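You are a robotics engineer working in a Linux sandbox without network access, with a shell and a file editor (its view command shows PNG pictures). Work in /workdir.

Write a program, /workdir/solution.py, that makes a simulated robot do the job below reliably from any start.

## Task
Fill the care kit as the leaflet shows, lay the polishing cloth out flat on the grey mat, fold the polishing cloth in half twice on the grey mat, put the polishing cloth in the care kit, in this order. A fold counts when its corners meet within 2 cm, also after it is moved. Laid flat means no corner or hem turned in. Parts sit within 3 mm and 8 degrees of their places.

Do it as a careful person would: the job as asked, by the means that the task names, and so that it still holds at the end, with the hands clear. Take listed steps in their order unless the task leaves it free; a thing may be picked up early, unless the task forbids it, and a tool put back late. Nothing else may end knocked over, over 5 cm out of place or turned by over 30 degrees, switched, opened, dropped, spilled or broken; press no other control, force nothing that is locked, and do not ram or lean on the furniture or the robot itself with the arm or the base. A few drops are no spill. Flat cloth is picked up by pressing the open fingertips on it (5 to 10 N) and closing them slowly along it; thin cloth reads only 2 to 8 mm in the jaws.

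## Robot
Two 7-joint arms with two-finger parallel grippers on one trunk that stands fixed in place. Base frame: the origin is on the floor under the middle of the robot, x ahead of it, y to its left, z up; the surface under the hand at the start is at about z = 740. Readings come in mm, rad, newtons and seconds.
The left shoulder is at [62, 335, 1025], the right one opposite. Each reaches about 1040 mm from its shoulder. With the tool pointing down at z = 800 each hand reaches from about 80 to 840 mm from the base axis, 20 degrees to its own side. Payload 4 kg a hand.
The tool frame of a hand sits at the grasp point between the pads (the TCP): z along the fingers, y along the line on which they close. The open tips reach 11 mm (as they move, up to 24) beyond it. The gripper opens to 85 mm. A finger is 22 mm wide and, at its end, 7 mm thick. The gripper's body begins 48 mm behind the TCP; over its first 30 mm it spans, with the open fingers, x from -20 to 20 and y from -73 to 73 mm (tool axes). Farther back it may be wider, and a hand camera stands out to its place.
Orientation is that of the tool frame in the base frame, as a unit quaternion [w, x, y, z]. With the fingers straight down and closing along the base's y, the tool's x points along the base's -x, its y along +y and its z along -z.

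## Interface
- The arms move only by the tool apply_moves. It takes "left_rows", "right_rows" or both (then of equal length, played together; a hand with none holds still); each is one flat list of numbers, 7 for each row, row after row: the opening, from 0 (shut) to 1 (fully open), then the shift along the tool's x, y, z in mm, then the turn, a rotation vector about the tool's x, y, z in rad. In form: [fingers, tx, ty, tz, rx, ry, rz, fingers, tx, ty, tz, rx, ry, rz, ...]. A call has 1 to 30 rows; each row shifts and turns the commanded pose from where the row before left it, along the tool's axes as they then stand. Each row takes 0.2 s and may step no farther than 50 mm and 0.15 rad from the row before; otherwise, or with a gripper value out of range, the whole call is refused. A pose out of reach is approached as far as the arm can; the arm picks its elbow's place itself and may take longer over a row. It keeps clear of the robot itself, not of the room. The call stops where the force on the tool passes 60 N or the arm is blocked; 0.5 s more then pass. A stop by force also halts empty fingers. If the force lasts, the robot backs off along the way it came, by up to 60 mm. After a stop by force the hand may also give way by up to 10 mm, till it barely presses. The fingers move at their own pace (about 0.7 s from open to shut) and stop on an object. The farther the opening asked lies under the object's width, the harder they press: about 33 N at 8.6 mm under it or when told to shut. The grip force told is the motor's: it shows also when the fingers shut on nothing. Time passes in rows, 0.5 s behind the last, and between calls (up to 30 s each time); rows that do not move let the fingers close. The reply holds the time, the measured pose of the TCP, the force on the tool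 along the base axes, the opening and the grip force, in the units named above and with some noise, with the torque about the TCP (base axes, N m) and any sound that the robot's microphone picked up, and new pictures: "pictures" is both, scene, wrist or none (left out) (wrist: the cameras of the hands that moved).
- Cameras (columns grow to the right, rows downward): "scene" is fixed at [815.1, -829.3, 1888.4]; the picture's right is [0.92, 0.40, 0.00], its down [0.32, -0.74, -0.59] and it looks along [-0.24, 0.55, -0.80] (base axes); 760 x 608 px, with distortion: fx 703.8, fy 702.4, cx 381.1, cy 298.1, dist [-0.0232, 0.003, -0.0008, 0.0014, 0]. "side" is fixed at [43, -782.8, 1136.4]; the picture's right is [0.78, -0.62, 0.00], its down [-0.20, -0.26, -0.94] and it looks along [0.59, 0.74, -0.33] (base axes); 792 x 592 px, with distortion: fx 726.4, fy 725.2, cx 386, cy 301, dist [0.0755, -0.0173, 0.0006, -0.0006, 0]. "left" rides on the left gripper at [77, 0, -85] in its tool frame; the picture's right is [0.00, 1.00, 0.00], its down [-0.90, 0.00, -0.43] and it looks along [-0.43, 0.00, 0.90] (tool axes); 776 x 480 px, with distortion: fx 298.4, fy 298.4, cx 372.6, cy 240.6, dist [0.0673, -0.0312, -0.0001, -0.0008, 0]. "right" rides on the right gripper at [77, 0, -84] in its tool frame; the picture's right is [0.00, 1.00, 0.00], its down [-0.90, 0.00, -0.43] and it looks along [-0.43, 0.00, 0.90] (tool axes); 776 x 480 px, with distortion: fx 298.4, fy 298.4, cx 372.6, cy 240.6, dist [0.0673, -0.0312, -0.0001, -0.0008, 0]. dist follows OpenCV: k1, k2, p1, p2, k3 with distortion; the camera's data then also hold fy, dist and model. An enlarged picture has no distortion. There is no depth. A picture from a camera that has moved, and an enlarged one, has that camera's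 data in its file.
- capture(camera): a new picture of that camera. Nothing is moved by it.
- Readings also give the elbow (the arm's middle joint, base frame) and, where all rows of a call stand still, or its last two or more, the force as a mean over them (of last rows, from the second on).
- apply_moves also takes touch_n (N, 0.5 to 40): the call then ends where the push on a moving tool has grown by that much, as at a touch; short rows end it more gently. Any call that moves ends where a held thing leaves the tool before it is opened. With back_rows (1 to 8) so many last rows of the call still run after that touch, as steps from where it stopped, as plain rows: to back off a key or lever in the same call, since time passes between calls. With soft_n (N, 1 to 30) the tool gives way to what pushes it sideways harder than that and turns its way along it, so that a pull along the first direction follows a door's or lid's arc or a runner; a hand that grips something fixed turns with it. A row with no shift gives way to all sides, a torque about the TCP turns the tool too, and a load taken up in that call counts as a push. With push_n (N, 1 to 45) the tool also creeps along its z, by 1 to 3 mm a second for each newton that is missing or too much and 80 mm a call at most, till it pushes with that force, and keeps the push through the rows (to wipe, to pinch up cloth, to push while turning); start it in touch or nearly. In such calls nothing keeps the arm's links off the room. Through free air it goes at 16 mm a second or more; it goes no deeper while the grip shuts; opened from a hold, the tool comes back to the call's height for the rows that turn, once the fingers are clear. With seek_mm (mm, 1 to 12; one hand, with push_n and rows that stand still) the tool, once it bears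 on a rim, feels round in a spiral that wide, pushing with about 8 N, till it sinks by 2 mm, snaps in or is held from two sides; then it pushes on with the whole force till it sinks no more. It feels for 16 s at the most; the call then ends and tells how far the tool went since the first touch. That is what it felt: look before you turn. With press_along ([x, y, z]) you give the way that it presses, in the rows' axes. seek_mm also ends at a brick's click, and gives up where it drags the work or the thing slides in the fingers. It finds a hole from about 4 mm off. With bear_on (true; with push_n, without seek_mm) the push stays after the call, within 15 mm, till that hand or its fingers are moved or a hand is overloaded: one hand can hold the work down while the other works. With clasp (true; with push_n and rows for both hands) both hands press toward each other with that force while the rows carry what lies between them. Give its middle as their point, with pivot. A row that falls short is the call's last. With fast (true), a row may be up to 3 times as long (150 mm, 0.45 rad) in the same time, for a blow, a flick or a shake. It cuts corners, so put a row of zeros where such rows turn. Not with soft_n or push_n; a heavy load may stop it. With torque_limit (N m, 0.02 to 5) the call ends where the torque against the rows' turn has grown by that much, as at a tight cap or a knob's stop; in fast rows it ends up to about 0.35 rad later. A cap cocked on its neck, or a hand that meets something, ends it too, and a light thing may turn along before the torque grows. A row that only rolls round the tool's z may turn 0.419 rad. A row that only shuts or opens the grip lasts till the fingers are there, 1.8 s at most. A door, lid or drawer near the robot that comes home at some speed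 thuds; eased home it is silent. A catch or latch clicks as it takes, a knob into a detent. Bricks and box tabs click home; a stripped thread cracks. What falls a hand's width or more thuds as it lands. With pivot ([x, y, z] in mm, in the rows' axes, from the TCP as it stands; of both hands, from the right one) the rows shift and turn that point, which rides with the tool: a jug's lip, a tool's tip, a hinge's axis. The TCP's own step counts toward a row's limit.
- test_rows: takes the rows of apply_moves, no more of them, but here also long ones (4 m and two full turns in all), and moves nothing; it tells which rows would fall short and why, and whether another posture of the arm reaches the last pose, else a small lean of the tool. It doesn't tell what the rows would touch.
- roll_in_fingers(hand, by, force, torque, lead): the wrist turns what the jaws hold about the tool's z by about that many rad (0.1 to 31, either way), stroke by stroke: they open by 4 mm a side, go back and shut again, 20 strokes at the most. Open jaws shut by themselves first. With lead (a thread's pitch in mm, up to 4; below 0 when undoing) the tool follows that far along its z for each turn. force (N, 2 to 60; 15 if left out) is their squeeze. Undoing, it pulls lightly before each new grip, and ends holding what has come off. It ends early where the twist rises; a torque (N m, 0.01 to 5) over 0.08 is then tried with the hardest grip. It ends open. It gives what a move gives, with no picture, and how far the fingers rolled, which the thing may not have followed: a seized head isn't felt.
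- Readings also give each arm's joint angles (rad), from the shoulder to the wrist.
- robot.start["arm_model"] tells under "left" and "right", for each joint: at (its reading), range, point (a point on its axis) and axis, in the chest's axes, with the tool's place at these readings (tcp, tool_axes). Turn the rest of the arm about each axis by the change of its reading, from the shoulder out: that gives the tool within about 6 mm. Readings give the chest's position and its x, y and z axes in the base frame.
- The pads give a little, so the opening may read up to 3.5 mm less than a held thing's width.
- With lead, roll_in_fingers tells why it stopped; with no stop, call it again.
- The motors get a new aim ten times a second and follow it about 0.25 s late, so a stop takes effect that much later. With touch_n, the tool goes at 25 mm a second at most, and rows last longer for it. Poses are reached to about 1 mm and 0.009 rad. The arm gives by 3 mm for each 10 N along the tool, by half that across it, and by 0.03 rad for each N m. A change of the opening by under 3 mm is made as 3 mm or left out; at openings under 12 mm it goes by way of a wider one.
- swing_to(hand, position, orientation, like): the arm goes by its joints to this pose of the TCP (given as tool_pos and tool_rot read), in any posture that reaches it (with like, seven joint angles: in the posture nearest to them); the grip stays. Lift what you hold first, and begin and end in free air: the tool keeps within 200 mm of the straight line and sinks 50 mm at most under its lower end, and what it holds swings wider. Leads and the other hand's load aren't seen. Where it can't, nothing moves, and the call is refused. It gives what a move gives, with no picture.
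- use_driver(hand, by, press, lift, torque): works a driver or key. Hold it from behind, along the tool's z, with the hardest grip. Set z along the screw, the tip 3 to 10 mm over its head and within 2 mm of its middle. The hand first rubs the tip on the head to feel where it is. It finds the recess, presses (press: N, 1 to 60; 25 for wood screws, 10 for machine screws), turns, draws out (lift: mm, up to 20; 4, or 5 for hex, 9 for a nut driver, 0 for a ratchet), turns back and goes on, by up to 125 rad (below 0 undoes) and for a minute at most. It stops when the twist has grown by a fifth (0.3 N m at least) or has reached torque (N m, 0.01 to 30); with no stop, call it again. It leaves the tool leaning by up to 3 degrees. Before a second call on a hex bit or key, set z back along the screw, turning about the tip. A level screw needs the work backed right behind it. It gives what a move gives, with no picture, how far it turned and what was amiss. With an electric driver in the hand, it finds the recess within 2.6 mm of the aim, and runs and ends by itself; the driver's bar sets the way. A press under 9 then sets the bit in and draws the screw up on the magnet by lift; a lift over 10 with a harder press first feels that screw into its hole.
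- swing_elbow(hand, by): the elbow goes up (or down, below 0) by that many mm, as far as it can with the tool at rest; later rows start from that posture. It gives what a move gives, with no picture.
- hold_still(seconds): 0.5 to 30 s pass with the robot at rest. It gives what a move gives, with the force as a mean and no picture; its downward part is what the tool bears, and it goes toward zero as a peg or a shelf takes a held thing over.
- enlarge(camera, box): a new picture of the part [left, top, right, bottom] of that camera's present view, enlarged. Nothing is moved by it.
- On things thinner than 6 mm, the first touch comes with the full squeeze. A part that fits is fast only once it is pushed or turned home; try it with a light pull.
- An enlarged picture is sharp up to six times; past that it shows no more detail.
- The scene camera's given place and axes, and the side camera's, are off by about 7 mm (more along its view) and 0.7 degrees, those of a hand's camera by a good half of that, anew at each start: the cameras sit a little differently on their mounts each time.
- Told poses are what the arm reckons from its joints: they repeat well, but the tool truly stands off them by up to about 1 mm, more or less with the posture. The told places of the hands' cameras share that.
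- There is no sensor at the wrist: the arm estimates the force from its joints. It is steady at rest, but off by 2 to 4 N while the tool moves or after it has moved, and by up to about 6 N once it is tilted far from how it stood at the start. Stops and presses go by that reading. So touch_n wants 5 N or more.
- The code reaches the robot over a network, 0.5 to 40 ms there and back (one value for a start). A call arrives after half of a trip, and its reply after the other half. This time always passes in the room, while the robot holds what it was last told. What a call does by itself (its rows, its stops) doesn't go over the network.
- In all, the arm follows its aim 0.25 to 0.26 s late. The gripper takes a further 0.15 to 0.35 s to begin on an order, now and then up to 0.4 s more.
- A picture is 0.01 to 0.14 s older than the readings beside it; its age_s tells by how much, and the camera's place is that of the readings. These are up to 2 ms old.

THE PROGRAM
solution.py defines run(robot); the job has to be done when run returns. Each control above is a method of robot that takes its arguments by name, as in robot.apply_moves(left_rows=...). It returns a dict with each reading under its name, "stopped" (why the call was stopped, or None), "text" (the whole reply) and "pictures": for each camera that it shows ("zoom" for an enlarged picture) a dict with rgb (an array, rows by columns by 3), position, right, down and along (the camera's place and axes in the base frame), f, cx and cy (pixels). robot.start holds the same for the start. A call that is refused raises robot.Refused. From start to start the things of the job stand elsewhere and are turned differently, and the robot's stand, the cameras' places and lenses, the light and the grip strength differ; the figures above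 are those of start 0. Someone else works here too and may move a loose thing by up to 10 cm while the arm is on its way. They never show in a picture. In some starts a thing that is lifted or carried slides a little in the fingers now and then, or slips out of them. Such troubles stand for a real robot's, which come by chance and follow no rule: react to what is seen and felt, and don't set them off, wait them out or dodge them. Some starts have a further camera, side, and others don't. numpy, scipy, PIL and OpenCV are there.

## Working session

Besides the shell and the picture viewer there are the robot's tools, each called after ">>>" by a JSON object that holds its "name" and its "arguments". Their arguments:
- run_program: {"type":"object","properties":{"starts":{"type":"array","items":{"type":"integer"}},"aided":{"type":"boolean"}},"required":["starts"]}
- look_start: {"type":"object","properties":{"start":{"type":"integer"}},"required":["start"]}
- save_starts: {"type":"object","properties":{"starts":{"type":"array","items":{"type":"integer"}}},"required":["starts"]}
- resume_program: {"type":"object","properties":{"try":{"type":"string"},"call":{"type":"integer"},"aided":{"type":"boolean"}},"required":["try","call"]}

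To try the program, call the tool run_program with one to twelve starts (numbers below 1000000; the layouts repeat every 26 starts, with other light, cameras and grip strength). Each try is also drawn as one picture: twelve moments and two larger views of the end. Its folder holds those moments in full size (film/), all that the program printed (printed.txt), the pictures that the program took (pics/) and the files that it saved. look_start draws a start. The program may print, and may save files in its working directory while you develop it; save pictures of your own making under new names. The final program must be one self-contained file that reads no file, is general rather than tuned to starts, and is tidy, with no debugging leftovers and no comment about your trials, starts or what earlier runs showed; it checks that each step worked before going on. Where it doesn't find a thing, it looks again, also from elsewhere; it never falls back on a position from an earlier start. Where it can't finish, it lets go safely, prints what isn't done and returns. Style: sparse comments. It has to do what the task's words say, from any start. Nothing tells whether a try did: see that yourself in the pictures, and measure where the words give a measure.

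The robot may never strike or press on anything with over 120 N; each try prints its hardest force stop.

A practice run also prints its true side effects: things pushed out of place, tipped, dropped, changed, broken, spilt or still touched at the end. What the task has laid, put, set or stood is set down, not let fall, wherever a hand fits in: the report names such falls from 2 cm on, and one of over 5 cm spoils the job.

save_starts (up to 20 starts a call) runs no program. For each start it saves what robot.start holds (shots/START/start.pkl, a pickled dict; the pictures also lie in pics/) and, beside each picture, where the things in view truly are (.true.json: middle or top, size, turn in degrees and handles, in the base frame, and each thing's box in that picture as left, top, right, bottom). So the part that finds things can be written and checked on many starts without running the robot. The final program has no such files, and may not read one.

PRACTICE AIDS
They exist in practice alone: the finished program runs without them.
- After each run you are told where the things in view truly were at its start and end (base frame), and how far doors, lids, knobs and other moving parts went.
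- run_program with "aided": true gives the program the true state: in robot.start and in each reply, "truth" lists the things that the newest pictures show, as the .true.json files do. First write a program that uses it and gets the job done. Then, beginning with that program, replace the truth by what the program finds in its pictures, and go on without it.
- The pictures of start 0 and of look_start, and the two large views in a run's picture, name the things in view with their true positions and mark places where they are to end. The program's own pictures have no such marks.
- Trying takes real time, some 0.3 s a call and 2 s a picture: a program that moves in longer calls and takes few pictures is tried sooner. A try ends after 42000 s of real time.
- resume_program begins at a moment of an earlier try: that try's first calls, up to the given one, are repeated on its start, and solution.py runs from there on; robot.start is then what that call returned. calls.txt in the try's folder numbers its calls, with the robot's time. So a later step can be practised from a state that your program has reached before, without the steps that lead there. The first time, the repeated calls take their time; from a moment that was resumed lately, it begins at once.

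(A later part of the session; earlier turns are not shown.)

```bash
cd /workdir; cat src/h_cloth.py; cat dev/spy.py dev/w0.py dev/w1.py
```

```text
# ---------------------------------------------------------------- handling the cloth

def abreast(points, azimuth, tilt=0.0, width=0.0):
    """Both hands leaning toward each other, closing along the azimuth, tilted that way too."""
    return {hand: touching(point, turn(heading(azimuth - 90), tilt) @ aim(azimuth - 90 * SIDE[hand], 24 + 2 * SIDE[hand]), width)
            for hand, point in points.items()}


def either_side(centre, azimuth, half):
    return {hand: centre + heading(azimuth + 90) * SIDE[hand] * half for hand in HANDS}


class Folder:
    """A fold is made by pinching both ends of its line, lifting, and drawing the hanging halves down flat."""

    CORNER_PINCH = 38

    def __init__(self, arms, mat, kit):
        self.arms, self.mat, self.kit = arms, mat, kit
        self.chance = np.random.default_rng(0)

    def look(self, *legs):
        above = {hand: Pose(self.mat.at(-120, SIDE[hand] * 110, TABLE + 260), aim(0, 25), 85) for hand in HANDS}
        return Outline(self.arms.look(*legs, above).values(), self.mat.at(z=CLOTH + 1))

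    def aside(self, hand):
        return {hand: Pose(self.mat.at(-110, SIDE[hand] * 430, TABLE + 260), aim(0, 20), 85)}

    def lifted(self, height, hands=HANDS):
        return {hand: self.arms.moved(hand, UP * height) for hand in hands}

    def pinch(self, grip, width, *approach, press=3.2):
        """Presses the open tips on the cloth and shuts them slowly; grip(height, opening) gives the poses."""
        arms, hands = self.arms, list(grip(0, 0))
        closing = np.linspace(width, 13, int((width - 13) / 6) + 1)[1:]
        arms.go(*approach, grip(14, width))
        arms.go(*(grip(z, width) for z in (5, 0, -press, -press)), *(grip(-press, w) for w in closing), grip(-2, 0), grip(-2, 0))
        return all(arms.holds(hand) for hand in hands)

    def unpinch(self, grip, width):
        """Opens the tips on the cloth, which smooths the pleat out again."""
        openings = [0, 0, *np.linspace(0, width, int(width / 10) + 1)[1:], width, width]
        self.arms.go(*(grip(-1.4, w) for w in openings), *(grip(z, width) for z in (4, 13, 31)))

    # Laying flat

    def corner_grip(self, hand, tip, sense):
        """Pinch point, closing direction and tool axes at a tip, or None where the hand can't work."""
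        edge = bearing(tip.inward) + 25 * sense
        point = tip.place + heading(edge) * 31.5 + heading(edge - 90 * sense) * 12
        x, y = self.mat.local(point)
        azimuth = wrap(edge + 90 * SIDE[hand])
        lean = least_lean(hand, point + UP * 40, azimuth, 20 if x > 110 else 10)
        axes = aim(azimuth, lean)
        if abs(azimuth) > 80 or lean > 50 or not (-215 < x < 175 and -175 < y < 330 and in_reach(hand, touching(point, axes))):
            return None
        return point, heading(edge), axes

    def best_edge(self, cloth):
        """The two tips most likely to be neighbouring corners that the hands can take side by side."""
        best, tips = (4.0, None), cloth.tips()
        for first in tips:
            for last in tips:
                rim = len(cloth.between(first.index, last.index))
                way = last.place - first.place
                if not (rim < 345 and norm(way) > 190 and abs(way[1]) > 0.55 * norm(way)):
                    continue
                sense = int(np.sign(way[1]))
                ends = dict(zip(HANDS, (last, first)[::sense]))
                grips = {hand: self.corner_grip(hand, ends[hand], sense * SIDE[hand]) for hand in HANDS}
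                passed = sum(tip.angle < 110 for tip in tips if 0 < (tip.index - first.index) % len(cloth.points) < rim - 1)
                doubt = (abs(rim - 290) / 25 + max(0, rim - norm(way) - 45) / 15 + abs(way[0]) / 150 + passed
                         + sum(max(0, abs(tip.angle - 90) - 8) for tip in ends.values()) / 20)
                if all(grips.values()) and doubt < best[0]:
                    best = doubt, grips
        return best[1]

    def spread(self, grips):
        """Lifts the cloth by one edge, pulls that taut and draws the cloth down over the mat."""
        arms, mat, width = self.arms, self.mat, self.CORNER_PINCH
        span = norm(grips["left"][0] - grips["right"][0])
        drift = np.clip((span - 232) / 2 / width, 0, 0.5)

        def grip(z, w):
            return {hand: touching(point + edge * drift * (width - w) + UP * z, axes, w) for hand, (point, edge, axes) in grips.items()}

        def apart(x, z, half, lean=20, w=0):
            return {hand: touching(mat.at(x, SIDE[hand] * half, TABLE + z), aim(mat.yaw, lean), w) for hand in HANDS}

        if not self.pinch(grip, width, grip(100, width)):
            raise Slipped("a corner was missed")
        half = min(span / 2, 94)
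        arms.go(self.lifted(40), apart(-70, 220, half - 4), apart(-170, 305, half), {**apart(-170, 305, half), "rows": 3}, holding=HANDS)
        slack = arms.tension()
        while half < 118 and arms.tension() - slack < 3:
            half += 3
            arms.go(apart(-170, 305, half), {**apart(-170, 305, half), "rows": 2}, holding=HANDS)
        lean = max(least_lean(hand, mat.at(120, SIDE[hand] * (half + 25), TABLE + 30), mat.yaw, 20) for hand in HANDS)
        arms.go(apart(-165, 275, half), apart(-60, 170, half), apart(40, 70, half), apart(95, 16, half, lean),
                {**apart(120, 6, half, lean), "step": 10}, step=35, holding=HANDS)
        self.unpinch(lambda z, w: apart(120, z, half + w / 2, lean, w), width + 12)

    def tug(self, left, right, outward):
        """Pulls two neighbouring corners apart and outward with the shut fingertips."""
        across, lack = unit(left - right), max(0, CLOTH_SIZE + 1 - norm(left - right))
        out = np.cross(across, UP) * np.sign(outward)
        points = {hand: corner - out * 9 - across * SIDE[hand] * 11 for hand, corner in zip(HANDS, (left, right))}
        axes = {hand: aim(0, least_lean(hand, points[hand] + out * 15 + UP * 30, 0, 12)) for hand in HANDS}

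        def at(share, z):
            return {hand: touching(points[hand] + (across * SIDE[hand] * lack / 2 + out * abs(outward)) * share + UP * z, axes[hand], 0)
                    for hand in HANDS}

        self.arms.go(at(0, 25), {**at(0, -1.8), "step": 9}, at(0, -1.8), {**at(1, -1.8), "rows": 5}, at(1, -1.8), {**at(1, 25), "step": 10})

    def trail(self, hand):
        """Lets the cloth hang from one hand and draws it down along the mat's diagonal."""
        arms, other = self.arms, HANDS[hand == "left"]
        end, way = self.mat.at(105, SIDE[hand] * 115, CLOTH), heading(SIDE[hand] * 45)
        azimuth = -SIDE[hand] * 30

        def at(back, z, w=0):
            point = end - way * (back - w / 2) + UP * z
            return {hand: touching(point, aim(azimuth, least_lean(hand, level(point, CLOTH + max(z, 40)), azimuth, 15 + int(z / 16))), w)}

        high = max(arms.goal[hand].place[2], TABLE + 200)
        arms.go({other: Pose(level(arms.goal[other].place, high))}, self.aside(other))
        arms.go({hand: Pose(level(arms.goal[hand].place, high))}, at(340, 330), at(380, 410), {**at(380, 410), "rows": 3},
                at(250, 270), at(60, 65), at(20, 16), {**at(0, 5), "step": 10}, step=35, holding=[hand])
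        self.unpinch(lambda z, w: at(0, z, w), self.CORNER_PINCH + 8)

    def shake_out(self, cloth):
        """Hangs the cloth from one tip, which undoes its folds."""
        options = [(hand, grip) for tip in cloth.tips() for hand in HANDS for sense in (1, -1)
                   for grip in [self.corner_grip(hand, tip, sense)] if grip]
        x, y = self.kit.local(cloth.centre)
        if y < 115:
            hand, point = "right", self.kit.at(np.clip(x, -220, -85), np.clip(y, -55, 55), KIT_FLOOR + 2)
            axes = aim(self.kit.yaw, 10)
        elif options:
            hand, (point, _, axes) = options[self.chance.integers(len(options))]
        else:
            hand, point = "left", cloth.centre
            axes = aim(0, least_lean(hand, point + UP * 40, 0, 20))

        def grip(z, w):
            return {hand: touching(point + UP * z, axes, w)}

        width = self.CORNER_PINCH - self.chance.integers(12)
        self.arms.go(self.aside(HANDS[hand == "left"]))
        if not self.pinch(grip, width, grip(120, width)):
            raise Slipped("the cloth was missed")
        self.trail(hand)

    def put_down(self):
        """After a mishap: lays down whatever still hangs in a hand."""
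        arms = self.arms
        held = [hand for hand in HANDS if arms.goal[hand].width < 1 and arms.holds(hand)]
        arms.go({hand: Pose(width=20) for hand in HANDS if hand not in held[:1]}, {hand: Pose() for hand in HANDS})
        if held:
            self.trail(held[0])
        arms.go(self.lifted(60))

    def smooth(self, cloth):
        """Tugs the ripples out of a cloth that lies open."""
        for _ in range(4):
            if not cloth.is_open() or abs(self.mat.local(cloth.corners)).max() > MAT_HALF:
                break
            if cloth.lengths[3] < 290 or cloth.lengths[[0, 2]].min() < 284:
                self.tug(*cloth.ends(1), 12)
            elif cloth.lengths[1] < 292:
                self.tug(*cloth.ends(-1), -3)
            else:
                break
            cloth = self.look()
        return cloth

    def flatten(self, rounds=14):
        """Gives the outline of the cloth once it lies flat on the mat."""
        cloth, before = self.look(), 0.0
        for _ in range(rounds):
            try:
                grips = self.best_edge(cloth)
                if grips and (cloth.area > before + 0.04 or cloth.is_open()):
                    before = cloth.area
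                    self.spread(grips)
                else:
                    before = 0.0
                    self.shake_out(cloth)
            except Slipped:
                before = 0.0
                self.put_down()
            cloth = self.smooth(self.look())
            if cloth.is_flat():
                return cloth
        raise Trouble("the cloth would not lie flat")

    # Folding

    def lay(self, grip, length, lead):
        """Draws the hanging fold down; grip(distance from the end, height, share of the way) gives the poses."""
        self.arms.go(grip(length + lead, length + 6, 0), grip(length - 4, length - 24, 0.2), grip(length / 2 + 2, 0.43 * length, 0.55),
                     grip(15, 10, 1), {**grip(0, 4, 1), "step": 10}, step=25, holding=HANDS)

        def opened(back, z):
            return {hand: pose._replace(width=14) for hand, pose in grip(back, z, 1).items()}

        self.arms.go({**opened(0, 8), "rows": 3}, {**opened(-34, 24), "step": 12}, opened(-20, 120))

    def lay_square(self, end, azimuth, half, length, lead, most_tilt, clearance):
        way = heading(azimuth)

        def tilts(centre):
            return [tilt for tilt in range(0, 56, 2) if all(
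                in_reach(*item) for item in abreast(either_side(centre, azimuth, half), azimuth, tilt).items())] or [30]

        first = min(tilts(end + way * (length + lead) + UP * (length + clearance)))
        last = min(most_tilt, max(tilts(end - way * 34 + UP * 20)))

        def grip(back, z, share):
            return abreast(either_side(end + way * back + UP * z, azimuth, half), azimuth, first + (last - first) * share)

        self.arms.go(grip(length + lead, length + clearance, 0), step=30, holding=HANDS)
        self.lay(grip, length, lead)

    def fold_once(self, cloth, width=36, upright=5, taut=137.5):
        """Gives the outline of the strip."""
        arms, mat = self.arms, self.mat
        near, far = cloth.middle(1), cloth.middle(3)
        way = unit(far - near)
        points = {"left": far - way * 13, "right": near + way * 13}
        leans = {"left": least_lean("left", points["left"] + UP * 100, bearing(way), 10), "right": upright}

        def grip(z, w):
            return {hand: touching(points[hand] + UP * z, aim(bearing(way), leans[hand]), w) for hand in HANDS}

        beside = {hand: pose._replace(place=pose.place + vec(0, SIDE[hand] * 100, 0)) for hand, pose in grip(140, width).items()}
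        if not self.pinch(grip, width, beside, grip(60, width)):
            raise Slipped("an edge was missed")
        half, drag = min(taut, norm(points["left"] - points["right"]) / 2 + 3), -70
        end = vec(mat.x - 50, np.clip(70, mat.y - 5, mat.y + 120), CLOTH)
        tilts = {"left": (25, 42), "right": (0, 32)}

        def hang(back, z, share):
            return {hand: touching(point, turn(heading(drag - 90), np.interp(share, (0, 1), tilts[hand])) @ aim(drag + 90, leans[hand]))
                    for hand, point in either_side(end + heading(drag) * back + UP * z, drag, half).items()}

        arms.go(self.lifted(110), hang(182, 150, 0), step=35, holding=HANDS)
        self.lay(hang, 132, 50)
        return self.look({hand: arms.moved(hand, vec(0, SIDE[hand] * 80, 40)) for hand in HANDS})

    def overhang(self, views, point, azimuth):
        """How far the strip reaches ahead of and behind a point on its open side."""
        chart = Chart(point + heading(azimuth + 90) * 8, (190, 26), 1.0, azimuth)
        rows = np.flatnonzero(cloth_mask(views, chart).sum(1) > 3)
        return (rows[-1] - 190, 190 - rows[0]) if len(rows) else (0, 0)

    def fold_twice(self, strip, width=50, gap=28, rise=45, inward=12, inset=20, hover=2.5, left_width=42):
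        """Gives the outline of the square.

        Pressing fingers drag the upper layer only, so at the open side they just start a ridge;
        lifting the folded side then raises the lower layer into it.
        """
        arms, mat = self.arms, self.mat
        folded, free = strip.middle(0), strip.middle(2)
        across = unit(folded - free)
        azimuth = bearing(across) - 90
        left, right = folded - across * 12 + UP, free + across * inset + UP

        def grip(z, w):
            return {**abreast({"left": left + UP * z}, azimuth, 0, w),
                    **abreast({"right": right + UP * z}, azimuth, 0, gap + (width - gap) * max(0, w - 13) / (left_width - 13))}

        def ridge(w):
            return abreast({"right": right + UP * hover}, azimuth, 0, w)

        self.pinch(grip, left_width, grip(70, left_width))
        top = left + UP * rise - across * inward
        arms.go(ridge(gap), ridge(gap), {**abreast({"left": top}, azimuth), "step": 12}, ridge(gap), holding=["left"])
        self.note("tent")
        views = arms.look(*(ridge(w) for w in np.linspace(gap, 13, 3)[1:]), ridge(0), ridge(0), holding=HANDS)
        self.overhang([views["right"]], right, azimuth)
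        half, length = norm(top - right) / 2, (CLOTH_SIZE - width) / 2
        arms.go(*(abreast(either_side(level(top + right) / 2 + UP * (CLOTH + z), azimuth, half), azimuth) for z in (rise + 15, length + 15)),
                step=22, holding=HANDS)
        self.note("hang")
        end = vec(np.clip(560, mat.x - 150, mat.x - 20), np.clip(0, mat.y - 90, mat.y + 90), CLOTH)
        self.lay_square(end, 0, half, length, 48, 44, 22)
        return self.look()

    def note(self, tag):
        pass

    def stow(self, square, pin=40, slant=-6, tilt=28):
        """Takes the open end, so that the corners stay together: one finger pins it, the other ploughs it up."""
        arms, kit, width = self.arms, self.kit, pin + 12
        fold = square.sides[1][20:-20]
        azimuth = bearing(fold[-1] - fold[0]) + 90
        frame = Frame(*square.centre[:2], azimuth)
        x, y = frame.local(square.points).T
        sides = {hand: SIDE[hand] * ((SIDE[hand] * y)[x > x.max() - 55].max() - 15) for hand in HANDS}
        pins = {hand: frame.at(x[abs(y - side) < 16].max() - pin, side) for hand, side in sides.items()}

        def grip(z, w):
            return abreast({hand: point + heading(azimuth) * w / 2 + UP * (z + 0.5) for hand, point in pins.items()}, azimuth, slant, w)

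        wide = {hand: pose._replace(place=pose.place + heading(azimuth + 90) * SIDE[hand] * 25) for hand, pose in grip(110, width).items()}
        if not self.pinch(grip, width, wide, grip(35, width)):
            raise Slipped("the folded cloth was missed")
        self.note("plough")
        length, half = CLOTH_SIZE / 2 - pin, norm(pins["left"] - pins["right"]) / 2
        arms.go({hand: arms.moved(hand, vec(-50, 0, length + 42)) for hand in HANDS}, step=30, holding=HANDS)
        self.note("hang")
        self.lay_square(kit.at(-184, 0, KIT_FLOOR + 1), kit.yaw, half, length, 25, tilt, 45)
        arms.go(self.lifted(60), {**self.aside("left"), "right": Pose(kit.at(-215, 0, TABLE + 200), aim(kit.yaw, 25), 85)})
        return Outline([arms.look({"right": Pose()})["right"]], kit.at(-150, 0, KIT_FLOOR + 4))


# ---- development only
import os, pickle, time
TRUTH = {}
np.set_printoptions(precision=1, suppress=True, linewidth=200)
def log(*a):
    with open("log.txt", "a") as f: print(*a, file=f)
def startno(): return int(re.search(r"start(\d+)", os.getcwd())[1])
def say(arms, tag, *hands):
    r = arms.reply
    log(f"[{arms.robot.n}] t={r['t']} {tag}", *[f"| {h[0]} p={r[h+'_tool_pos']} F={r[h+'_contact_force']} w={r[h+'_grip_width']} gf={r[h+'_finger_force']}" for h in hands])
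def snap(arms, centre, half=170):
    c = arms.robot.start['pictures'].get('side')
    if c is None: return
    d = centre - c["position"]; z = d @ c["along"]; u, v = c["cx"] + c["f"] * d @ c["right"] / z, c["cy"] + c["f"] * d @ c["down"] / z
    k = half * c["f"] / z; H, W = c["rgb"].shape[:2]
    try: arms.robot.enlarge(camera='side', box=[int(max(0, u - k)), int(max(0, v - k * .78)), int(min(W, u + k)), int(min(H, v + k * .78))])
    except Exception as e: log('snap', e)
class Spy:
    def __init__(self, robot): self.robot, self.start, self.n, self.Refused = robot, robot.start, 0, robot.Refused; self.note(robot.start, 'start')
    def note(self, r, name):
        for t in r.get("truth") or []: TRUTH[t["name"] + ("_top" if "top" in t else "")] = t
        extra = [l[:260] for l in r["text"].split("\n") if not l.startswith(("left_", "right_", "chest", "t:")) and "joints allow" not in l and l.strip() and name not in ('start', 'enlarge', 'capture')]
        if extra: log(f"    <{self.n}>", *extra)
        if r.get("pictures") and name != 'enlarge':
            slim = {k: v for k, v in r.items() if k != 'pictures'}
            slim['pictures'] = {c: {k: v for k, v in p.items() if k != 'rgb'} for c, p in r['pictures'].items()}
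            pickle.dump((slim, dict(TRUTH)), open(f"r{self.n:03d}.pkl", "wb"))
    def __getattr__(self, name):
        def call(**kw):
            r = getattr(self.robot, name)(**kw); self.n += 1; self.note(r, name); return r
        return call
def ints(a): return np.round(a).astype(int).tolist()
def tc():
    c = TRUTH['polishing cloth']; return np.array(c['own_corners'], float), c
def cloth_truth():
    C, c = tc(); P = C[:, :2]
    return f"T {ints(P)} open={c['lies_open']} top={c['top_z']:.0f} max={max(norm(a - b) for a in P for b in P):.0f}"
def traced(cls, name, after=None):
    old = getattr(cls, name)
    def new(self, *a, **k):
        if after is None: log(f"[{self.arms.robot.n}] t={self.arms.reply['t']} {name}")
        r = old(self, *a, **k)
        if after: after(self, r, *a, **k)
        return r
    setattr(cls, name, new)
def widths(arms): return ' '.join(f"{h[0]}={arms.read(h, 'grip_width')}/{arms.read(h, 'finger_force'):.0f}" for h in HANDS)
def seen(self, o, *a, **k): log(f"  [{self.arms.robot.n}] see A={o.area:.3f} L={ints(o.lengths)} tips={[int(t.angle) for t in o.tips()]}", cloth_truth())
for name in ('spread', 'tug', 'shake_out', 'put_down', 'fold_once', 'fold_twice', 'stow', 'flatten'): traced(Folder, name)
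traced(Folder, 'look', seen); traced(Folder, 'stow', seen)
traced(Folder, 'pinch', lambda self, r, grip, width, *a, **k: log('   pinch', width, widths(self.arms)))
def over(self, r, views, point, az):
    d = (tc()[0] - point) @ heading(az); log('   overhang', ints(r), 'true far up/low', ints(d[[2, 3]]), 'near up/low', ints(-d[[1, 0]]))
traced(Folder, 'overhang', over)
def survey(arms):
    arms.go({h: Pose(level(arms.goal[h].place, TABLE + 320)) for h in HANDS}, *({**a, **b} for a, b in zip(*(arms.facing(h, 0) for h in HANDS))))
    views = arms.look({h: Pose(vec(480, SIDE[h] * 230, TABLE + 340), aim(0, 32), 85) for h in HANDS})
    mat = find_mat(list(views.values())); kit = find_kit(views["right"], vec(700, -300, 0), (250, 250)); views = list(views.items())
    for az, y in ((-60, 40), (60, -20)):
        views += arms.look({"right": Pose(kit.at(-110, y, TABLE + 150), aim(az, 25)), "left": Pose(mat.at(-110, 200 + az, TABLE + 230), aim(-az, 25))}).items()
    mat, kit, e = calibrate(views, arms.mounts, mat, kit); log('cal', ints(mat), TRUTH['grey mat_top']['top'], arms.mounts)
    return mat, kit
def note(self, tag):
    log('   ', tag, widths(self.arms), 'ten %.1f' % self.arms.tension(), ints(tc()[0]))
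    if tag == 'plough':
        self.arms.go({h: Pose() for h in HANDS}, pictures='wrist')
Folder.note = note
def run(robot):
    robot = Spy(robot); arms = Arms(robot); mat, kit = survey(arms); f = Folder(arms, mat, kit); k = STARTS.index(startno()) if startno() in STARTS else 0
    v1 = [dict(width=36, upright=5), dict(width=30, upright=5), dict(width=36, upright=-1), dict(width=42, upright=5)][(k // 3) % 4]
    if v1['upright'] < 0: v1['upright'] = 16
    v2 = [dict(width=50, gap=28, rise=45, inward=12), dict(width=48, gap=34, rise=52, inward=16), dict(width=46, gap=22, rise=45, inward=12)][k % 3]
    v3 = [dict(pin=40, slant=-6), dict(pin=34, slant=-7), dict(pin=46, slant=-4), dict(pin=40, slant=-4)][k % 4]
    log(v1, v2, v3)
    try:
        square = f.fold_twice(f.fold_once(f.flatten(1), **v1), **v2)
        f.stow(square, **v3)
        arms.look({"right": Pose(kit.at(-290, -110, TABLE + 90), aim(40, 30))})
    except Trouble as e:
        log('TROUBLE', repr(e)); say(arms, 'trouble', *HANDS); arms.go({h: Pose() for h in HANDS}, pictures='both')
STARTS = [130, 131, 132, 133, 134, 135, 136, 138, 141, 145, 149, 152]
```

View /workdir/start0/pics/000_scene.png

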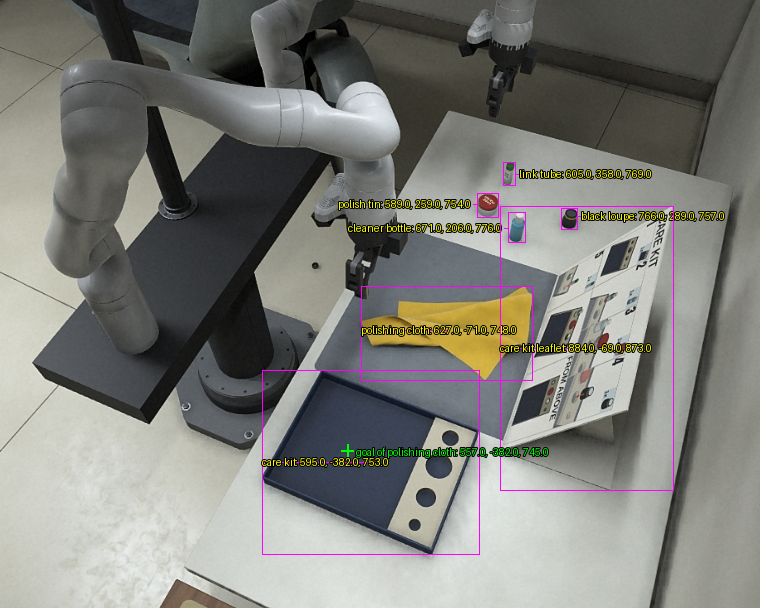

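```bash
cd /workdir; cat dev/z1.py; sed -n '/def fold_twice/,$p' runs/020_start104/solution.py | head -120; cat dev/v0.py dev/v2.py; nproc; ls runs | tail -70
```

```text
# ---- parts (aided experiment)
Part = namedtuple("Part", "name radius height grip socket")
PARTS = (Part("cleaner bottle", 14, 72, 30, 0), Part("polish tin", 22, 29, 21, 1), Part("black loupe", 16, 34, 21, 2), Part("link tube", 9, 58, 30, 3))
def grasp(part, foot, axes, width):
    return Pose(foot + UP * part.grip - axes[:, 2] * (tip_length(2 * part.radius) - 1), axes, width)
def where(part):
    t = TRUTH[part.name]; return level(t["centre"], t["foot_top_z"][0])
def take_azimuth(hand, part, foot, others):
    best = None
    radial = bearing(foot - SHOULDER[hand])
    for lean in ((25,) if hand == "right" else (20, 30, 40)):
        for az in radial + np.arange(-90, 91, 10):
            axes = aim(az, lean); pose = grasp(part, foot, axes, 0)
            if not (in_reach(hand, pose) and in_reach(hand, pose._replace(place=pose.place + UP * 90))): continue
            room = 99
            for q, o in others:
                d = level(o - foot); along, across = d @ heading(az), abs(d @ heading(az + 90))
                wide = part.radius + (40 if q.height > part.grip + 25 else 20)
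                back = 20 + max(0, q.height - part.grip) * math.tan(math.radians(lean))
                room = min(room, math.hypot(max(0, across - wide), max(0, along - 16, -along - back)) - q.radius)
            score = min(room, 25) - 0.05 * abs(az - radial) - 0.3 * lean
            if best is None or score > best[0]: best = score, axes, room
    return best
def pick(arms, hand, part, axes):
    ahead = unit(level(axes[:, 0])); wide = 2 * part.radius + 16
    foot = where(part); pose = grasp(part, foot, axes, wide)
    high = Pose(level(pose.place - ahead * 75, TABLE + 135), axes, 85)
    arms.look({hand: Pose(level(arms.goal[hand].place, max(arms.goal[hand].place[2], TABLE + 135)))}, {hand: high}); say(arms, 'lookA', hand)
    for i in range(3):
        foot = where(part); pose = grasp(part, foot, axes, wide)
        arms.look({hand: Pose(level(pose.place - ahead * 15, TABLE + 115), axes, 85)})
        if norm(where(part) - foot) < 4: break
        log('MOVED', part.name, foot, where(part))
    arms.go({hand: pose._replace(place=level(pose.place, TABLE + part.height + 32))}, {hand: pose, "step": 15}, {hand: Pose()}); say(arms, 'down', hand)
    arms.go({hand: Pose(width=2 * part.radius + 3)}, {hand: Pose(width=2 * part.radius - 7), "rows": 2}, {hand: Pose(), "rows": 2}); say(arms, 'shut', hand)
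    log('  ', part.name, foot, TRUTH[part.name]['centre'])
def carry(arms, hand, part, foot, axes, height):
    end = grasp(part, level(foot, TABLE + height), axes, None)
    return arms.look({hand: Pose(level(arms.goal[hand].place, end.place[2])), "step": 20}, {hand: end}, step=30, holding=[hand])
def let_go(arms, hand, part):
    arms.go({hand: Pose(width=2 * part.radius + 9), "rows": 2}, {hand: Pose(), "rows": 2}, {hand: arms.moved(hand, UP * 30), "step": 15}, {hand: Pose(level(arms.goal[hand].place, TABLE + 135))})
def fill(arms, mat, kit):
    todo = list(PARTS); rest = {"left": Pose(mat.at(-150, 400, TABLE + 230), aim(0, 25), 85), "right": Pose(mat.at(-120, -200, TABLE + 220), aim(20, 25), 85)}
    for part in PARTS:
        others = [(q, where(q)) for q in todo if q is not part]
        plan = take_azimuth("right", part, where(part), others)
        if plan is None or plan[2] < 8:
            plan = take_azimuth("left", part, where(part), others); log('left plan', plan[0], plan[2])
            pick(arms, "left", part, plan[1])
            spot = level(mat.at(-130, 170), TABLE)
            C = np.array(TRUTH['polishing cloth']['own_corners'])
            carry(arms, "left", part, spot, aim(0, -math.degrees(math.asin(-plan[1][2, 0]))), 70 if others else 15)
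            arms.go({"left": Pose(grasp(part, spot + UP * 8, arms.goal["left"].axes, None).place), "step": 25}, holding=["left"])
            arms.go({"left": arms.moved("left", -UP * 10), "step": 5}, touch_n=6); say(arms, 'set', "left")
            let_go(arms, "left", part); arms.look({"left": rest["left"]}); log('  relay', spot, TRUTH[part.name])
            plan = take_azimuth("right", part, where(part), others)
        else: arms.go({"left": rest["left"]})
        pick(arms, "right", part, plan[1])
        axes = aim(50 + kit.yaw, 25); x, y, _ = SOCKETS[part.socket]; goal = kit.at(x, y, INSERT_TOP)
        high = 70 if others else 45
        carry(arms, "right", part, kit.at(-70, y), axes, high); log('  held', TRUTH[part.name], arms.goal["right"].place)
        arms.go({"right": grasp(part, kit.at(-70, y, INSERT_TOP + 12), axes, None)}, {"right": grasp(part, goal + UP * 12, axes, None)}, step=20, holding=["right"])
        arms.look({"right": grasp(part, goal + UP * 2.5, axes, None), "step": 6}, holding=["right"]); say(arms, 'over', "right")
        log('  over', goal, TRUTH[part.name]['centre'], TRUTH[part.name]['tilt'])
        arms.go({"right": Pose(), "rows": 8}, push_n=9, seek_mm=4, press_along=[float(v) for v in axes.T @ -UP]); say(arms, 'seek', "right")
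        log('  depth', arms.pose("right").place - grasp(part, level(goal, KIT_FLOOR), axes, None).place)
        let_go(arms, "right", part); arms.look({"right": rest["right"]._replace(place=kit.at(-90, 0, TABLE + 150))}); log('  IN', goal, TRUTH[part.name])
        todo.remove(part)
    def fold_twice(self, strip, widths=(50, 56, 46, 52)):
        """Gives the outline of the square."""
        arms, mat = self.arms, self.mat
        for width in widths:
            folded, free = strip.middle(0), strip.middle(2)
            azimuth = bearing(folded - free) - 90
            points = {"left": folded - unit(folded - free) * 12 + UP, "right": free + unit(folded - free) * 16 + UP}

            def grip(z, w):
                return abreast({hand: point + UP * z for hand, point in points.items()}, azimuth, 0, w)

            held = self.pinch(grip, width, grip(70, width))
            reach = self.overhang([arms.look({"right": Pose()}, free=False)["right"]], points["right"], azimuth)
            if held and (width == widths[-1] or self.sound_pinch(reach, width)):
                break
            self.unpinch(grip, width + 8)
            strip = self.look(self.lifted(60))
        else:
            raise Slipped("the strip was missed")
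        length = (CLOTH_SIZE - width) / 2
        arms.go(self.lifted(length), step=30, holding=HANDS)
        end = vec(np.clip(575, mat.x - 60, mat.x - 20), np.clip(0, mat.y - 90, mat.y + 90), CLOTH)
        self.lay_square(end, 0, norm(points["left"] - points["right"]) / 2, length, 48, 44, 22)
        return self.look()

    def sound_pinch(self, reach, width):
        """Both layers have come along evenly, and no lump keeps the jaws from closing on the inner one."""
        return (max(reach) < (CLOTH_SIZE - width) / 2 + 16 and abs(reach[0] - reach[1]) < 14
                and self.arms.read("right", "grip_width") < 5.6)

    def stow(self, square, pin=46, half=61):
        """One finger pins the square while the other ploughs its folded edge up against it."""
        arms, kit, width = self.arms, self.kit, pin + 14
        edge = square.sides[1][20:-20]
        azimuth = bearing(edge[-1] - edge[0]) + 90
        way, across = heading(azimuth), heading(azimuth + 90)
        close = square.points[(square.points - edge.mean(0)) @ way < pin] @ across
        apex = edge.mean(0) + across * ((close.min() + close.max()) / 2 - edge.mean(0) @ across)

        def grip(z, w):
            tilt = min(14, math.degrees(math.asin(3 / max(w, 3))))
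            return abreast(either_side(apex + way * (pin - w / 2) + UP * z, azimuth, half), azimuth, tilt, w)

        if not self.pinch(grip, width, abreast(either_side(apex + UP * 110, azimuth, half + 25), azimuth, 0, width), grip(35, width)):
            raise Slipped("the folded cloth was missed")
        length = CLOTH_SIZE / 2 - pin
        arms.go({hand: arms.moved(hand, vec(40, 0, length + 42)) for hand in HANDS}, step=30, holding=HANDS)
        self.lay_square(kit.at(-190, 0, KIT_FLOOR + 1), kit.yaw, half, length, 25, 28, 45)
        arms.go(self.lifted(60), {**self.aside("left"), "right": Pose(kit.at(-215, 0, TABLE + 200), aim(kit.yaw, 25), 85)})
        return Outline([arms.look({"right": Pose()})["right"]], kit.at(-150, 0, KIT_FLOOR + 4))


# ---- development only
import os, pickle, time
TRUTH = {}
np.set_printoptions(precision=1, suppress=True, linewidth=200)
def log(*a):
    with open("log.txt", "a") as f: print(*a, file=f)
def startno(): return int(re.search(r"start(\d+)", os.getcwd())[1])
def say(arms, tag, *hands):
    r = arms.reply
    log(f"[{arms.robot.n}] t={r['t']} {tag}", *[f"| {h[0]} p={r[h+'_tool_pos']} F={r[h+'_contact_force']} w={r[h+'_grip_width']} gf={r[h+'_finger_force']}" for h in hands])
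def snap(arms, centre, half=170):
    c = arms.robot.start['pictures'].get('side')
    if c is None: return
    d = centre - c["position"]; z = d @ c["along"]; u, v = c["cx"] + c["f"] * d @ c["right"] / z, c["cy"] + c["f"] * d @ c["down"] / z
    k = half * c["f"] / z; H, W = c["rgb"].shape[:2]
    try: arms.robot.enlarge(camera='side', box=[int(max(0, u - k)), int(max(0, v - k * .78)), int(min(W, u + k)), int(min(H, v + k * .78))])
    except Exception as e: log('snap', e)
class Spy:
    def __init__(self, robot): self.robot, self.start, self.n, self.Refused = robot, robot.start, 0, robot.Refused; self.note(robot.start, 'start')
    def note(self, r, name):
        for t in r.get("truth") or []: TRUTH[t["name"] + ("_top" if "top" in t else "")] = t
        extra = [l[:260] for l in r["text"].split("\n") if not l.startswith(("left_", "right_", "chest", "t:")) and "joints allow" not in l and l.strip() and name not in ('start', 'enlarge', 'capture')]
        if extra: log(f"    <{self.n}>", *extra)
        if r.get("pictures") and name != 'enlarge':
            slim = {k: v for k, v in r.items() if k != 'pictures'}
            slim['pictures'] = {c: {k: v for k, v in p.items() if k != 'rgb'} for c, p in r['pictures'].items()}
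            pickle.dump((slim, dict(TRUTH)), open(f"r{self.n:03d}.pkl", "wb"))
    def __getattr__(self, name):
        def call(**kw):
            r = getattr(self.robot, name)(**kw); self.n += 1; self.note(r, name); return r
        return call
def ints(a): return np.round(a).astype(int).tolist()
def tc():
    c = TRUTH['polishing cloth']; return np.array(c['own_corners'], float), c
def cloth_truth():
    C, c = tc(); P = C[:, :2]
    return f"T {ints(P)} open={c['lies_open']} top={c['top_z']:.0f} max={max(norm(a - b) for a in P for b in P):.0f}"
def traced(cls, name, after=None):
    old = getattr(cls, name)
    def new(self, *a, **k):
        if after is None: log(f"[{self.arms.robot.n}] t={self.arms.reply['t']} {name}")
        r = old(self, *a, **k)
        if after: after(self, r, *a, **k)
        return r
    setattr(cls, name, new)
def widths(arms): return ' '.join(f"{h[0]}={arms.read(h, 'grip_width')}/{arms.read(h, 'finger_force'):.0f}" for h in HANDS)
def seen(self, o, *a, **k): log(f"  [{self.arms.robot.n}] see A={o.area:.3f} L={ints(o.lengths)} tips={[int(t.angle) for t in o.tips()]}", cloth_truth())
for name in ('spread', 'tug', 'shake_out', 'put_down', 'fold_once', 'fold_twice', 'stow', 'flatten'): traced(Folder, name)
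traced(Folder, 'look', seen); traced(Folder, 'stow', seen)
traced(Folder, 'pinch', lambda self, r, grip, width, *a, **k: log('   pinch', width, widths(self.arms)))
def over(self, r, views, point, az):
    d = (tc()[0] - point) @ heading(az); log('   overhang', ints(r), 'true far up/low', ints(d[[2, 3]]), 'near up/low', ints(-d[[1, 0]]))
traced(Folder, 'overhang', over)
def survey(arms):
    arms.go({h: Pose(level(arms.goal[h].place, TABLE + 320)) for h in HANDS}, *({**a, **b} for a, b in zip(*(arms.facing(h, 0) for h in HANDS))))
    views = arms.look({h: Pose(vec(480, SIDE[h] * 230, TABLE + 340), aim(0, 32), 85) for h in HANDS})
    mat = find_mat(list(views.values())); kit = find_kit(views["right"], vec(700, -300, 0), (250, 250)); views = list(views.items())
    for az, y in ((-60, 40), (60, -20)):
        views += arms.look({"right": Pose(kit.at(-110, y, TABLE + 150), aim(az, 25)), "left": Pose(mat.at(-110, 200 + az, TABLE + 230), aim(-az, 25))}).items()
    mat, kit, e = calibrate(views, arms.mounts, mat, kit); log('cal', ints(mat), TRUTH['grey mat_top']['top'], arms.mounts)
    return mat, kit
_pinch = Folder.pinch
def pinch(self, grip, width, *a, **k):
    _pinch(self, grip, width, *a, **k); arms = self.arms
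    for i in range(2):
        bad = [h for h in grip(0, 0) if arms.read(h, 'grip_width') > 5.5]
        if not bad: break
        m = (startno() + i) % 3
def resumed(robot, text):
    robot = Spy(robot); arms = Arms(robot)
    m = eval(re.search(r"cal (\[.*?\])", text)[1]); M = eval(re.search(r"(\{'left.*?\})", text)[1], {'array': np.array})
    for h in HANDS: arms.mounts[h][:] = M[h]
    log(text); mat = Frame(*m); return arms, Folder(arms, mat, Frame(mat.x + 92, mat.y - 322, 0))
CAL118 = "cal [564.5, 90.5, 0] [565.0, 90.0, 740.0] {'left': array([-0.2,  0.9, -2.1, -2.3, -0.1,  0.5]), 'right': array([-1.6,  0.6,  5.9,  1.1, -1.9, -1.7])}"
_snap = snap
def snap(arms, centre, half=170):
    if 'side' not in arms.robot.start['pictures']:
        try: arms.robot.start['pictures']['side'] = arms.robot.capture(camera='side')['pictures']['side']
        except Exception: return
    _snap(arms, centre, half)
def fold_twice(self, strip, width=40, rise=55, gap=54, inset=32, hover=3):
    arms, mat = self.arms, self.mat
    folded, free = strip.middle(0), strip.middle(2); across = unit(folded - free); azimuth = bearing(across) - 90
    points = {"left": folded - across * 12 + UP, "right": free + across * inset + UP}
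    def pose(hand, z, w): return abreast({hand: points[hand] + UP * z}, azimuth, 0, w)
    if not self.pinch(lambda z, w: pose("left", z, w), width, {**pose("left", 70, width), **pose("right", 70, gap)}, {**pose("left", 25, width), **pose("right", 25, gap)}):
        raise Slipped("the strip was missed")
    arms.look({**pose("right", hover, gap), "step": 10}, {**pose("left", rise, 0), "step": 12}, holding=["left"]); log('  tent', cloth_truth())
    snap(arms, (folded + free) / 2 + UP * 30, 120)
    arms.look(*(pose("right", hover, w) for w in np.linspace(gap, 13, 5)[1:]), pose("right", hover, 0), pose("right", hover, 0), holding=HANDS)
    d = (tc()[0] - points["right"]) @ heading(azimuth); log('  shut', widths(arms), 'far up/low', ints(d[[2, 3]]), 'near up/low', ints(-d[[1, 0]]), cloth_truth())
    half = math.hypot(norm(points["left"] - points["right"]), rise) / 2
    length = (CLOTH_SIZE - width) / 2
    centre = (points["left"] + points["right"]) / 2
    arms.look(abreast(either_side(centre + UP * 75, azimuth, half), azimuth), abreast(either_side(centre + UP * (length + 15), azimuth, half), azimuth), step=20, holding=HANDS)
    log('  hang', widths(arms), arms.tension(), tc()[0].tolist()); snap(arms, centre + UP * 80, 150)
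    end = vec(np.clip(575, mat.x - 60, mat.x - 20), np.clip(0, mat.y - 90, mat.y + 90), CLOTH)
    self.lay_square(end, 0, half, length, 48, 44, 22)
    return self.look()
Folder.fold_twice = fold_twice
2
014_start85
015_start0
015_start1
015_start11
015_start14
015_start15
015_start19
015_start4
015_start7
016_start0
017_start0
017_start1
017_start11
017_start14
017_start19
017_start2
017_start22
017_start3
017_start4
017_start5
017_start6
017_start7
018_start0
018_start1
018_start11
018_start14
018_start19
018_start2
018_start3
018_start5
018_start6
018_start7
019_start0
019_start1
019_start11
019_start14
019_start15
019_start19
019_start2
019_start22
019_start3
019_start4
019_start6
019_start7
020_start104
020_start105
020_start106
020_start107
020_start108
020_start111
020_start112
020_start115
020_start118
020_start119
020_start120
020_start123
021_start118
022_start118
023_start130
023_start131
023_start132
023_start133
023_start134
023_start135
023_start136
023_start138
023_start141
023_start145
023_start149
023_start152
```

```bash
cd /workdir; cat dev/lg.sh dev/off.py dev/sq.py dev/t7.py dev/fake.py; for d in runs/020_*; do echo $d; grep -E "see A" $d/log.txt | tail -3 | sed -e 's/.*T \[/[/' ; done
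```

```text
#!/bin/bash
for d in "$@"; do echo "== $d"; sed 's/\.0\([],]\)/\1/g; s/, /,/g; s/np.float64//g; s/; the commanded pose.*//; s/.name.: //; s/.size.: \[[^]]*\],//; s/,.box.: \[[^]]*\]//; s/.centre.: //; s/,.foot_top_z.:/ z/' runs/$d/log.txt | cut -c1-200; done
import pickle,glob,sys,time
exec(''.join(open(f).read() for f in sorted(glob.glob('/workdir/src/[a-e]_*.py'))))
def toolpose(r,h):
    q=r[h+'_tool_rot']; return vec(*r[h+'_tool_pos']),Rotation.from_quat([*q[1:],q[0]]).as_matrix(),r[h+'_grip_width']
def load(s,run='017'):
    R,T=pickle.load(open(f'/workdir/runs/{run}_start{s}/views.pkl','rb'))
    mounts={h:np.zeros(6) for h in HANDS}
    return [{h:View(r['pictures'][h],mounts[h],toolpose(r,h)) for h in HANDS} for r in R],mounts,T
STARTS=[0,1,2,3,4,5,6,7,11,14,19,22]
def save(name,img): cv2.imwrite('/workdir/view/'+name,np.clip(img,0,255).astype(np.uint8)[...,::-1])
np.set_printoptions(precision=2,suppress=True,linewidth=170)

import os,re,json
from PIL import Image
def frames(run):
    """[(call number, reply, truth, {camera: picture})] of a run folder."""
    d=f'/workdir/runs/{run}'; out=[]
    shots={}
    for f in glob.glob(d+'/pics/*.json'):
        if 'zoom' in f or 'true' in f: continue
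        j=json.load(open(f)); shots[(f.split('_')[-1][:-5],tuple(np.round(j['position'],0)),f)]=f[:-5]+'.png'
    used=set()
    for f in sorted(glob.glob(d+'/r[0-9]*.pkl')):
        r,T=pickle.load(open(f,'rb'))
        for c,p in r['pictures'].items():
            k=min((k for k in shots if k[0]==c and k not in used),key=lambda k:(round(norm(vec(*k[1])-p['position'])/3),k[2])); used.add(k)
            p['file']=shots[k]
        out.append((int(f[-7:-4]),r,T))
    return out
def views_of(r,mounts):
    V={}
    for h in HANDS:
        if h in r['pictures']:
            p=dict(r['pictures'][h]); p['rgb']=np.array(Image.open(p['file']).convert('RGB')); V[h]=View(p,mounts[h],toolpose(r,h))
    return V
def mounts_of(run):
    t=open(f'/workdir/runs/{run}/log.txt').read(); m=re.search(r"cal .*?(\{'left.*?\})",t,re.S)
    return eval(m[1],{'array':np.array}) if m else {h:np.zeros(6) for h in HANDS}
# zoomed top views round the cloth:  python dev/sq.py out.png cols half run:call,call ...
import sys; sys.path.insert(0,'/workdir/dev')
exec(open('/workdir/dev/top.py').read().split("if __name__")[0])
ims=[];labs=[]; half=int(sys.argv[3]); cell=half/215
for a in sys.argv[4:]:
    run,_,pick=a.partition(':'); M=mounts_of(run)
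    for n,r,T in frames(run):
        if str(n) not in pick.split(','): continue
        t=T['polishing cloth']; C=np.array(t['own_corners']); c=level(t['centre'],C[:,2].min()+1); V=views_of(r,M)
        if 'right' in V: V={'right':V['right']}
        im,ch=topview(V,c,half,cell)
        for k,p in enumerate(C):
            u,v=int(215-(p[1]-c[1])/cell),int(215-(p[0]-c[0])/cell); cv2.circle(im,(u,v),2,(255,0,0),1); cv2.putText(im,str(k),(u+4,v),0,0.4,(255,0,0),1)
        ims.append(im); labs.append(f"{run[-3:]} {n}")
cv2.imwrite('/workdir/view/'+sys.argv[1],mont(ims,int(sys.argv[2]),1.0,labs))
exec(open('/workdir/dev/off.py').read())
from fake import Fake
from truth import start
os.makedirs('/tmp/start0',exist_ok=True); os.chdir('/tmp/start0'); open('log.txt','w')
F={k:(r,T) for k,r,T in frames('018_start0')}
def pics(k): return {c:{**p,'rgb':np.array(Image.open(p['file']).convert('RGB'))} for c,p in F[k][0]['pictures'].items()}
exec(open('/workdir/solution.py').read()); TRUTH.update(F[5][1])
class View(View):
    def hide_hand(self,*a): pass
rb=Fake(start(0)); rb.script=[pics(k) for k in (2,3,4,5,14,16,16,16,16,22,22,31,31,31,31,31,31)]
run(rb); print(open('log.txt').read())
"""Kinematic stand-in for the robot, to catch plain bugs before a run."""
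import sys,os,pickle,numpy as np
from scipy.spatial.transform import Rotation as R
sys.path.insert(0,'/workdir/dev')
class Fake:
    class Refused(Exception): pass
    def __init__(s,start):
        s.start=start; s.r=dict(start); s.rows=0; s.calls=0; s.script=[]
    def apply_moves(s,left_rows=None,right_rows=None,**k):
        r=dict(s.r); s.calls+=1
        if left_rows and right_rows: assert len(left_rows)==len(right_rows)
        for h,rows in(('left',left_rows),('right',right_rows)):
            if not rows: continue
            rows=np.array(rows).reshape(-1,7); assert 1<=len(rows)<=30 and np.isfinite(rows).all(); n=len(rows)
            p=np.array(r[h+'_tool_pos']); q=r[h+'_tool_rot']; A=R.from_quat([*q[1:],q[0]])
            for w in rows:
                assert np.linalg.norm(w[1:4])<=50 and np.linalg.norm(w[4:])<=.15
                p=p+A.apply(w[1:4]); A=A*R.from_rotvec(w[4:])
            q=A.as_quat(); r[h+'_tool_pos']=p.tolist(); r[h+'_tool_rot']=[q[3],*q[:3]]; r[h+'_grip_width']=max(2.4,w[0]*85)
        r['t']=round(r['t']+n*.2+.5,1); r['stopped']=None; r['text']=''; r['pictures']={}
        if k.get('pictures'): r['pictures']=s.script.pop(0) if s.script else s.last
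        if r['pictures']: s.last=r['pictures']
        s.r=r; return r
runs/020_start104
[[713, 87], [712, -210], [520, -194], [540, 93]] open=0.8 top=750 max=348
[[715, 88], [712, -205], [521, -194], [542, 95]] open=0.81 top=751 max=345
[[702, 79], [704, -194], [513, -185], [542, 105]] open=0.81 top=757 max=340
runs/020_start105
[[622, -74], [718, -42], [794, 117], [677, 64]] open=0.32 top=774 max=257
[[624, -149], [833, -90], [799, 104], [629, 122]] open=0.69 top=762 max=308
[[809, -147], [623, -96], [682, 166], [819, 128]] open=0.67 top=771 max=338
runs/020_start106
[[572, -207], [769, -159], [754, 130], [521, 81]] open=0.81 top=761 max=383
[[571, -177], [763, -151], [779, 135], [558, 112]] open=0.8 top=756 max=375
[[768, -147], [661, 19], [568, 107], [567, -37]] open=0.37 top=780 max=323
runs/020_start107
[[826, 135], [819, 121], [857, -158], [819, -152]] open=0.29 top=764 max=295
[[840, 136], [829, 124], [671, -109], [660, -79]] open=0.31 top=765 max=298
[[797, 129], [805, 114], [832, -157], [806, -137]] open=0.3 top=763 max=288
runs/020_start108
[[578, 105], [688, 157], [626, -60], [656, -112]] open=0.51 top=761 max=271
[[573, 176], [693, 162], [626, -53], [642, -102]] open=0.54 top=759 max=286
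[[606, 99], [662, 182], [608, -28], [588, 2]] open=0.31 top=769 max=217
runs/020_start111
[[615, 46], [571, 80], [578, -203], [587, -188]] open=0.47 top=758 max=283
[[587, 31], [596, 30], [536, -119], [548, -120]] open=0.3 top=774 max=161
[[592, 93], [604, 91], [540, -153], [621, -199]] open=0.49 top=768 max=293
runs/020_start112
[[769, 187], [760, -109], [556, -87], [588, 198]] open=0.82 top=754 max=352
[[670, 114], [778, -98], [611, 5], [573, 163]] open=0.41 top=774 max=332
[[682, 109], [796, -92], [603, -5], [692, 209]] open=0.51 top=767 max=318
runs/020_start115
[[762, -110], [541, -66], [581, 220], [756, 185]] open=0.82 top=754 max=376
[[585, -162], [762, -109], [765, 180], [537, 129]] open=0.81 top=756 max=386
[[791, -91], [647, 140], [517, 183], [586, 49]] open=0.41 top=764 max=387
runs/020_start118
[[513, -38], [553, 103], [628, 169], [533, 133]] open=0.31 top=785 max=237
[[672, 112], [610, 67], [525, 119], [615, 91]] open=0.28 top=780 max=147
[[533, 132], [620, 57], [724, -8], [670, 59]] open=0.29 top=785 max=237
runs/020_start119
[[466, 23], [476, 33], [679, -170], [671, -136]] open=0.34 top=767 max=287
[[568, 118], [587, 113], [679, -145], [680, -123]] open=0.31 top=773 max=285
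[[603, -31], [597, 78], [464, -41], [497, -65]] open=0.35 top=770 max=178
runs/020_start120
[[610, -142], [636, -126], [648, 81], [617, 102]] open=0.35 top=773 max=244
[[663, -148], [525, -34], [685, 99], [632, 135]] open=0.42 top=770 max=285
[[638, -149], [500, -75], [633, 110], [606, 93]] open=0.44 top=777 max=259
runs/020_start123
[[753, 231], [765, -61], [572, -59], [565, 232]] open=0.8 top=757 max=355
[[615, 209], [635, 103], [761, -38], [600, 94]] open=0.3 top=776 max=287
[[791, 245], [690, 47], [775, -50], [725, 134]] open=0.39 top=770 max=295
```

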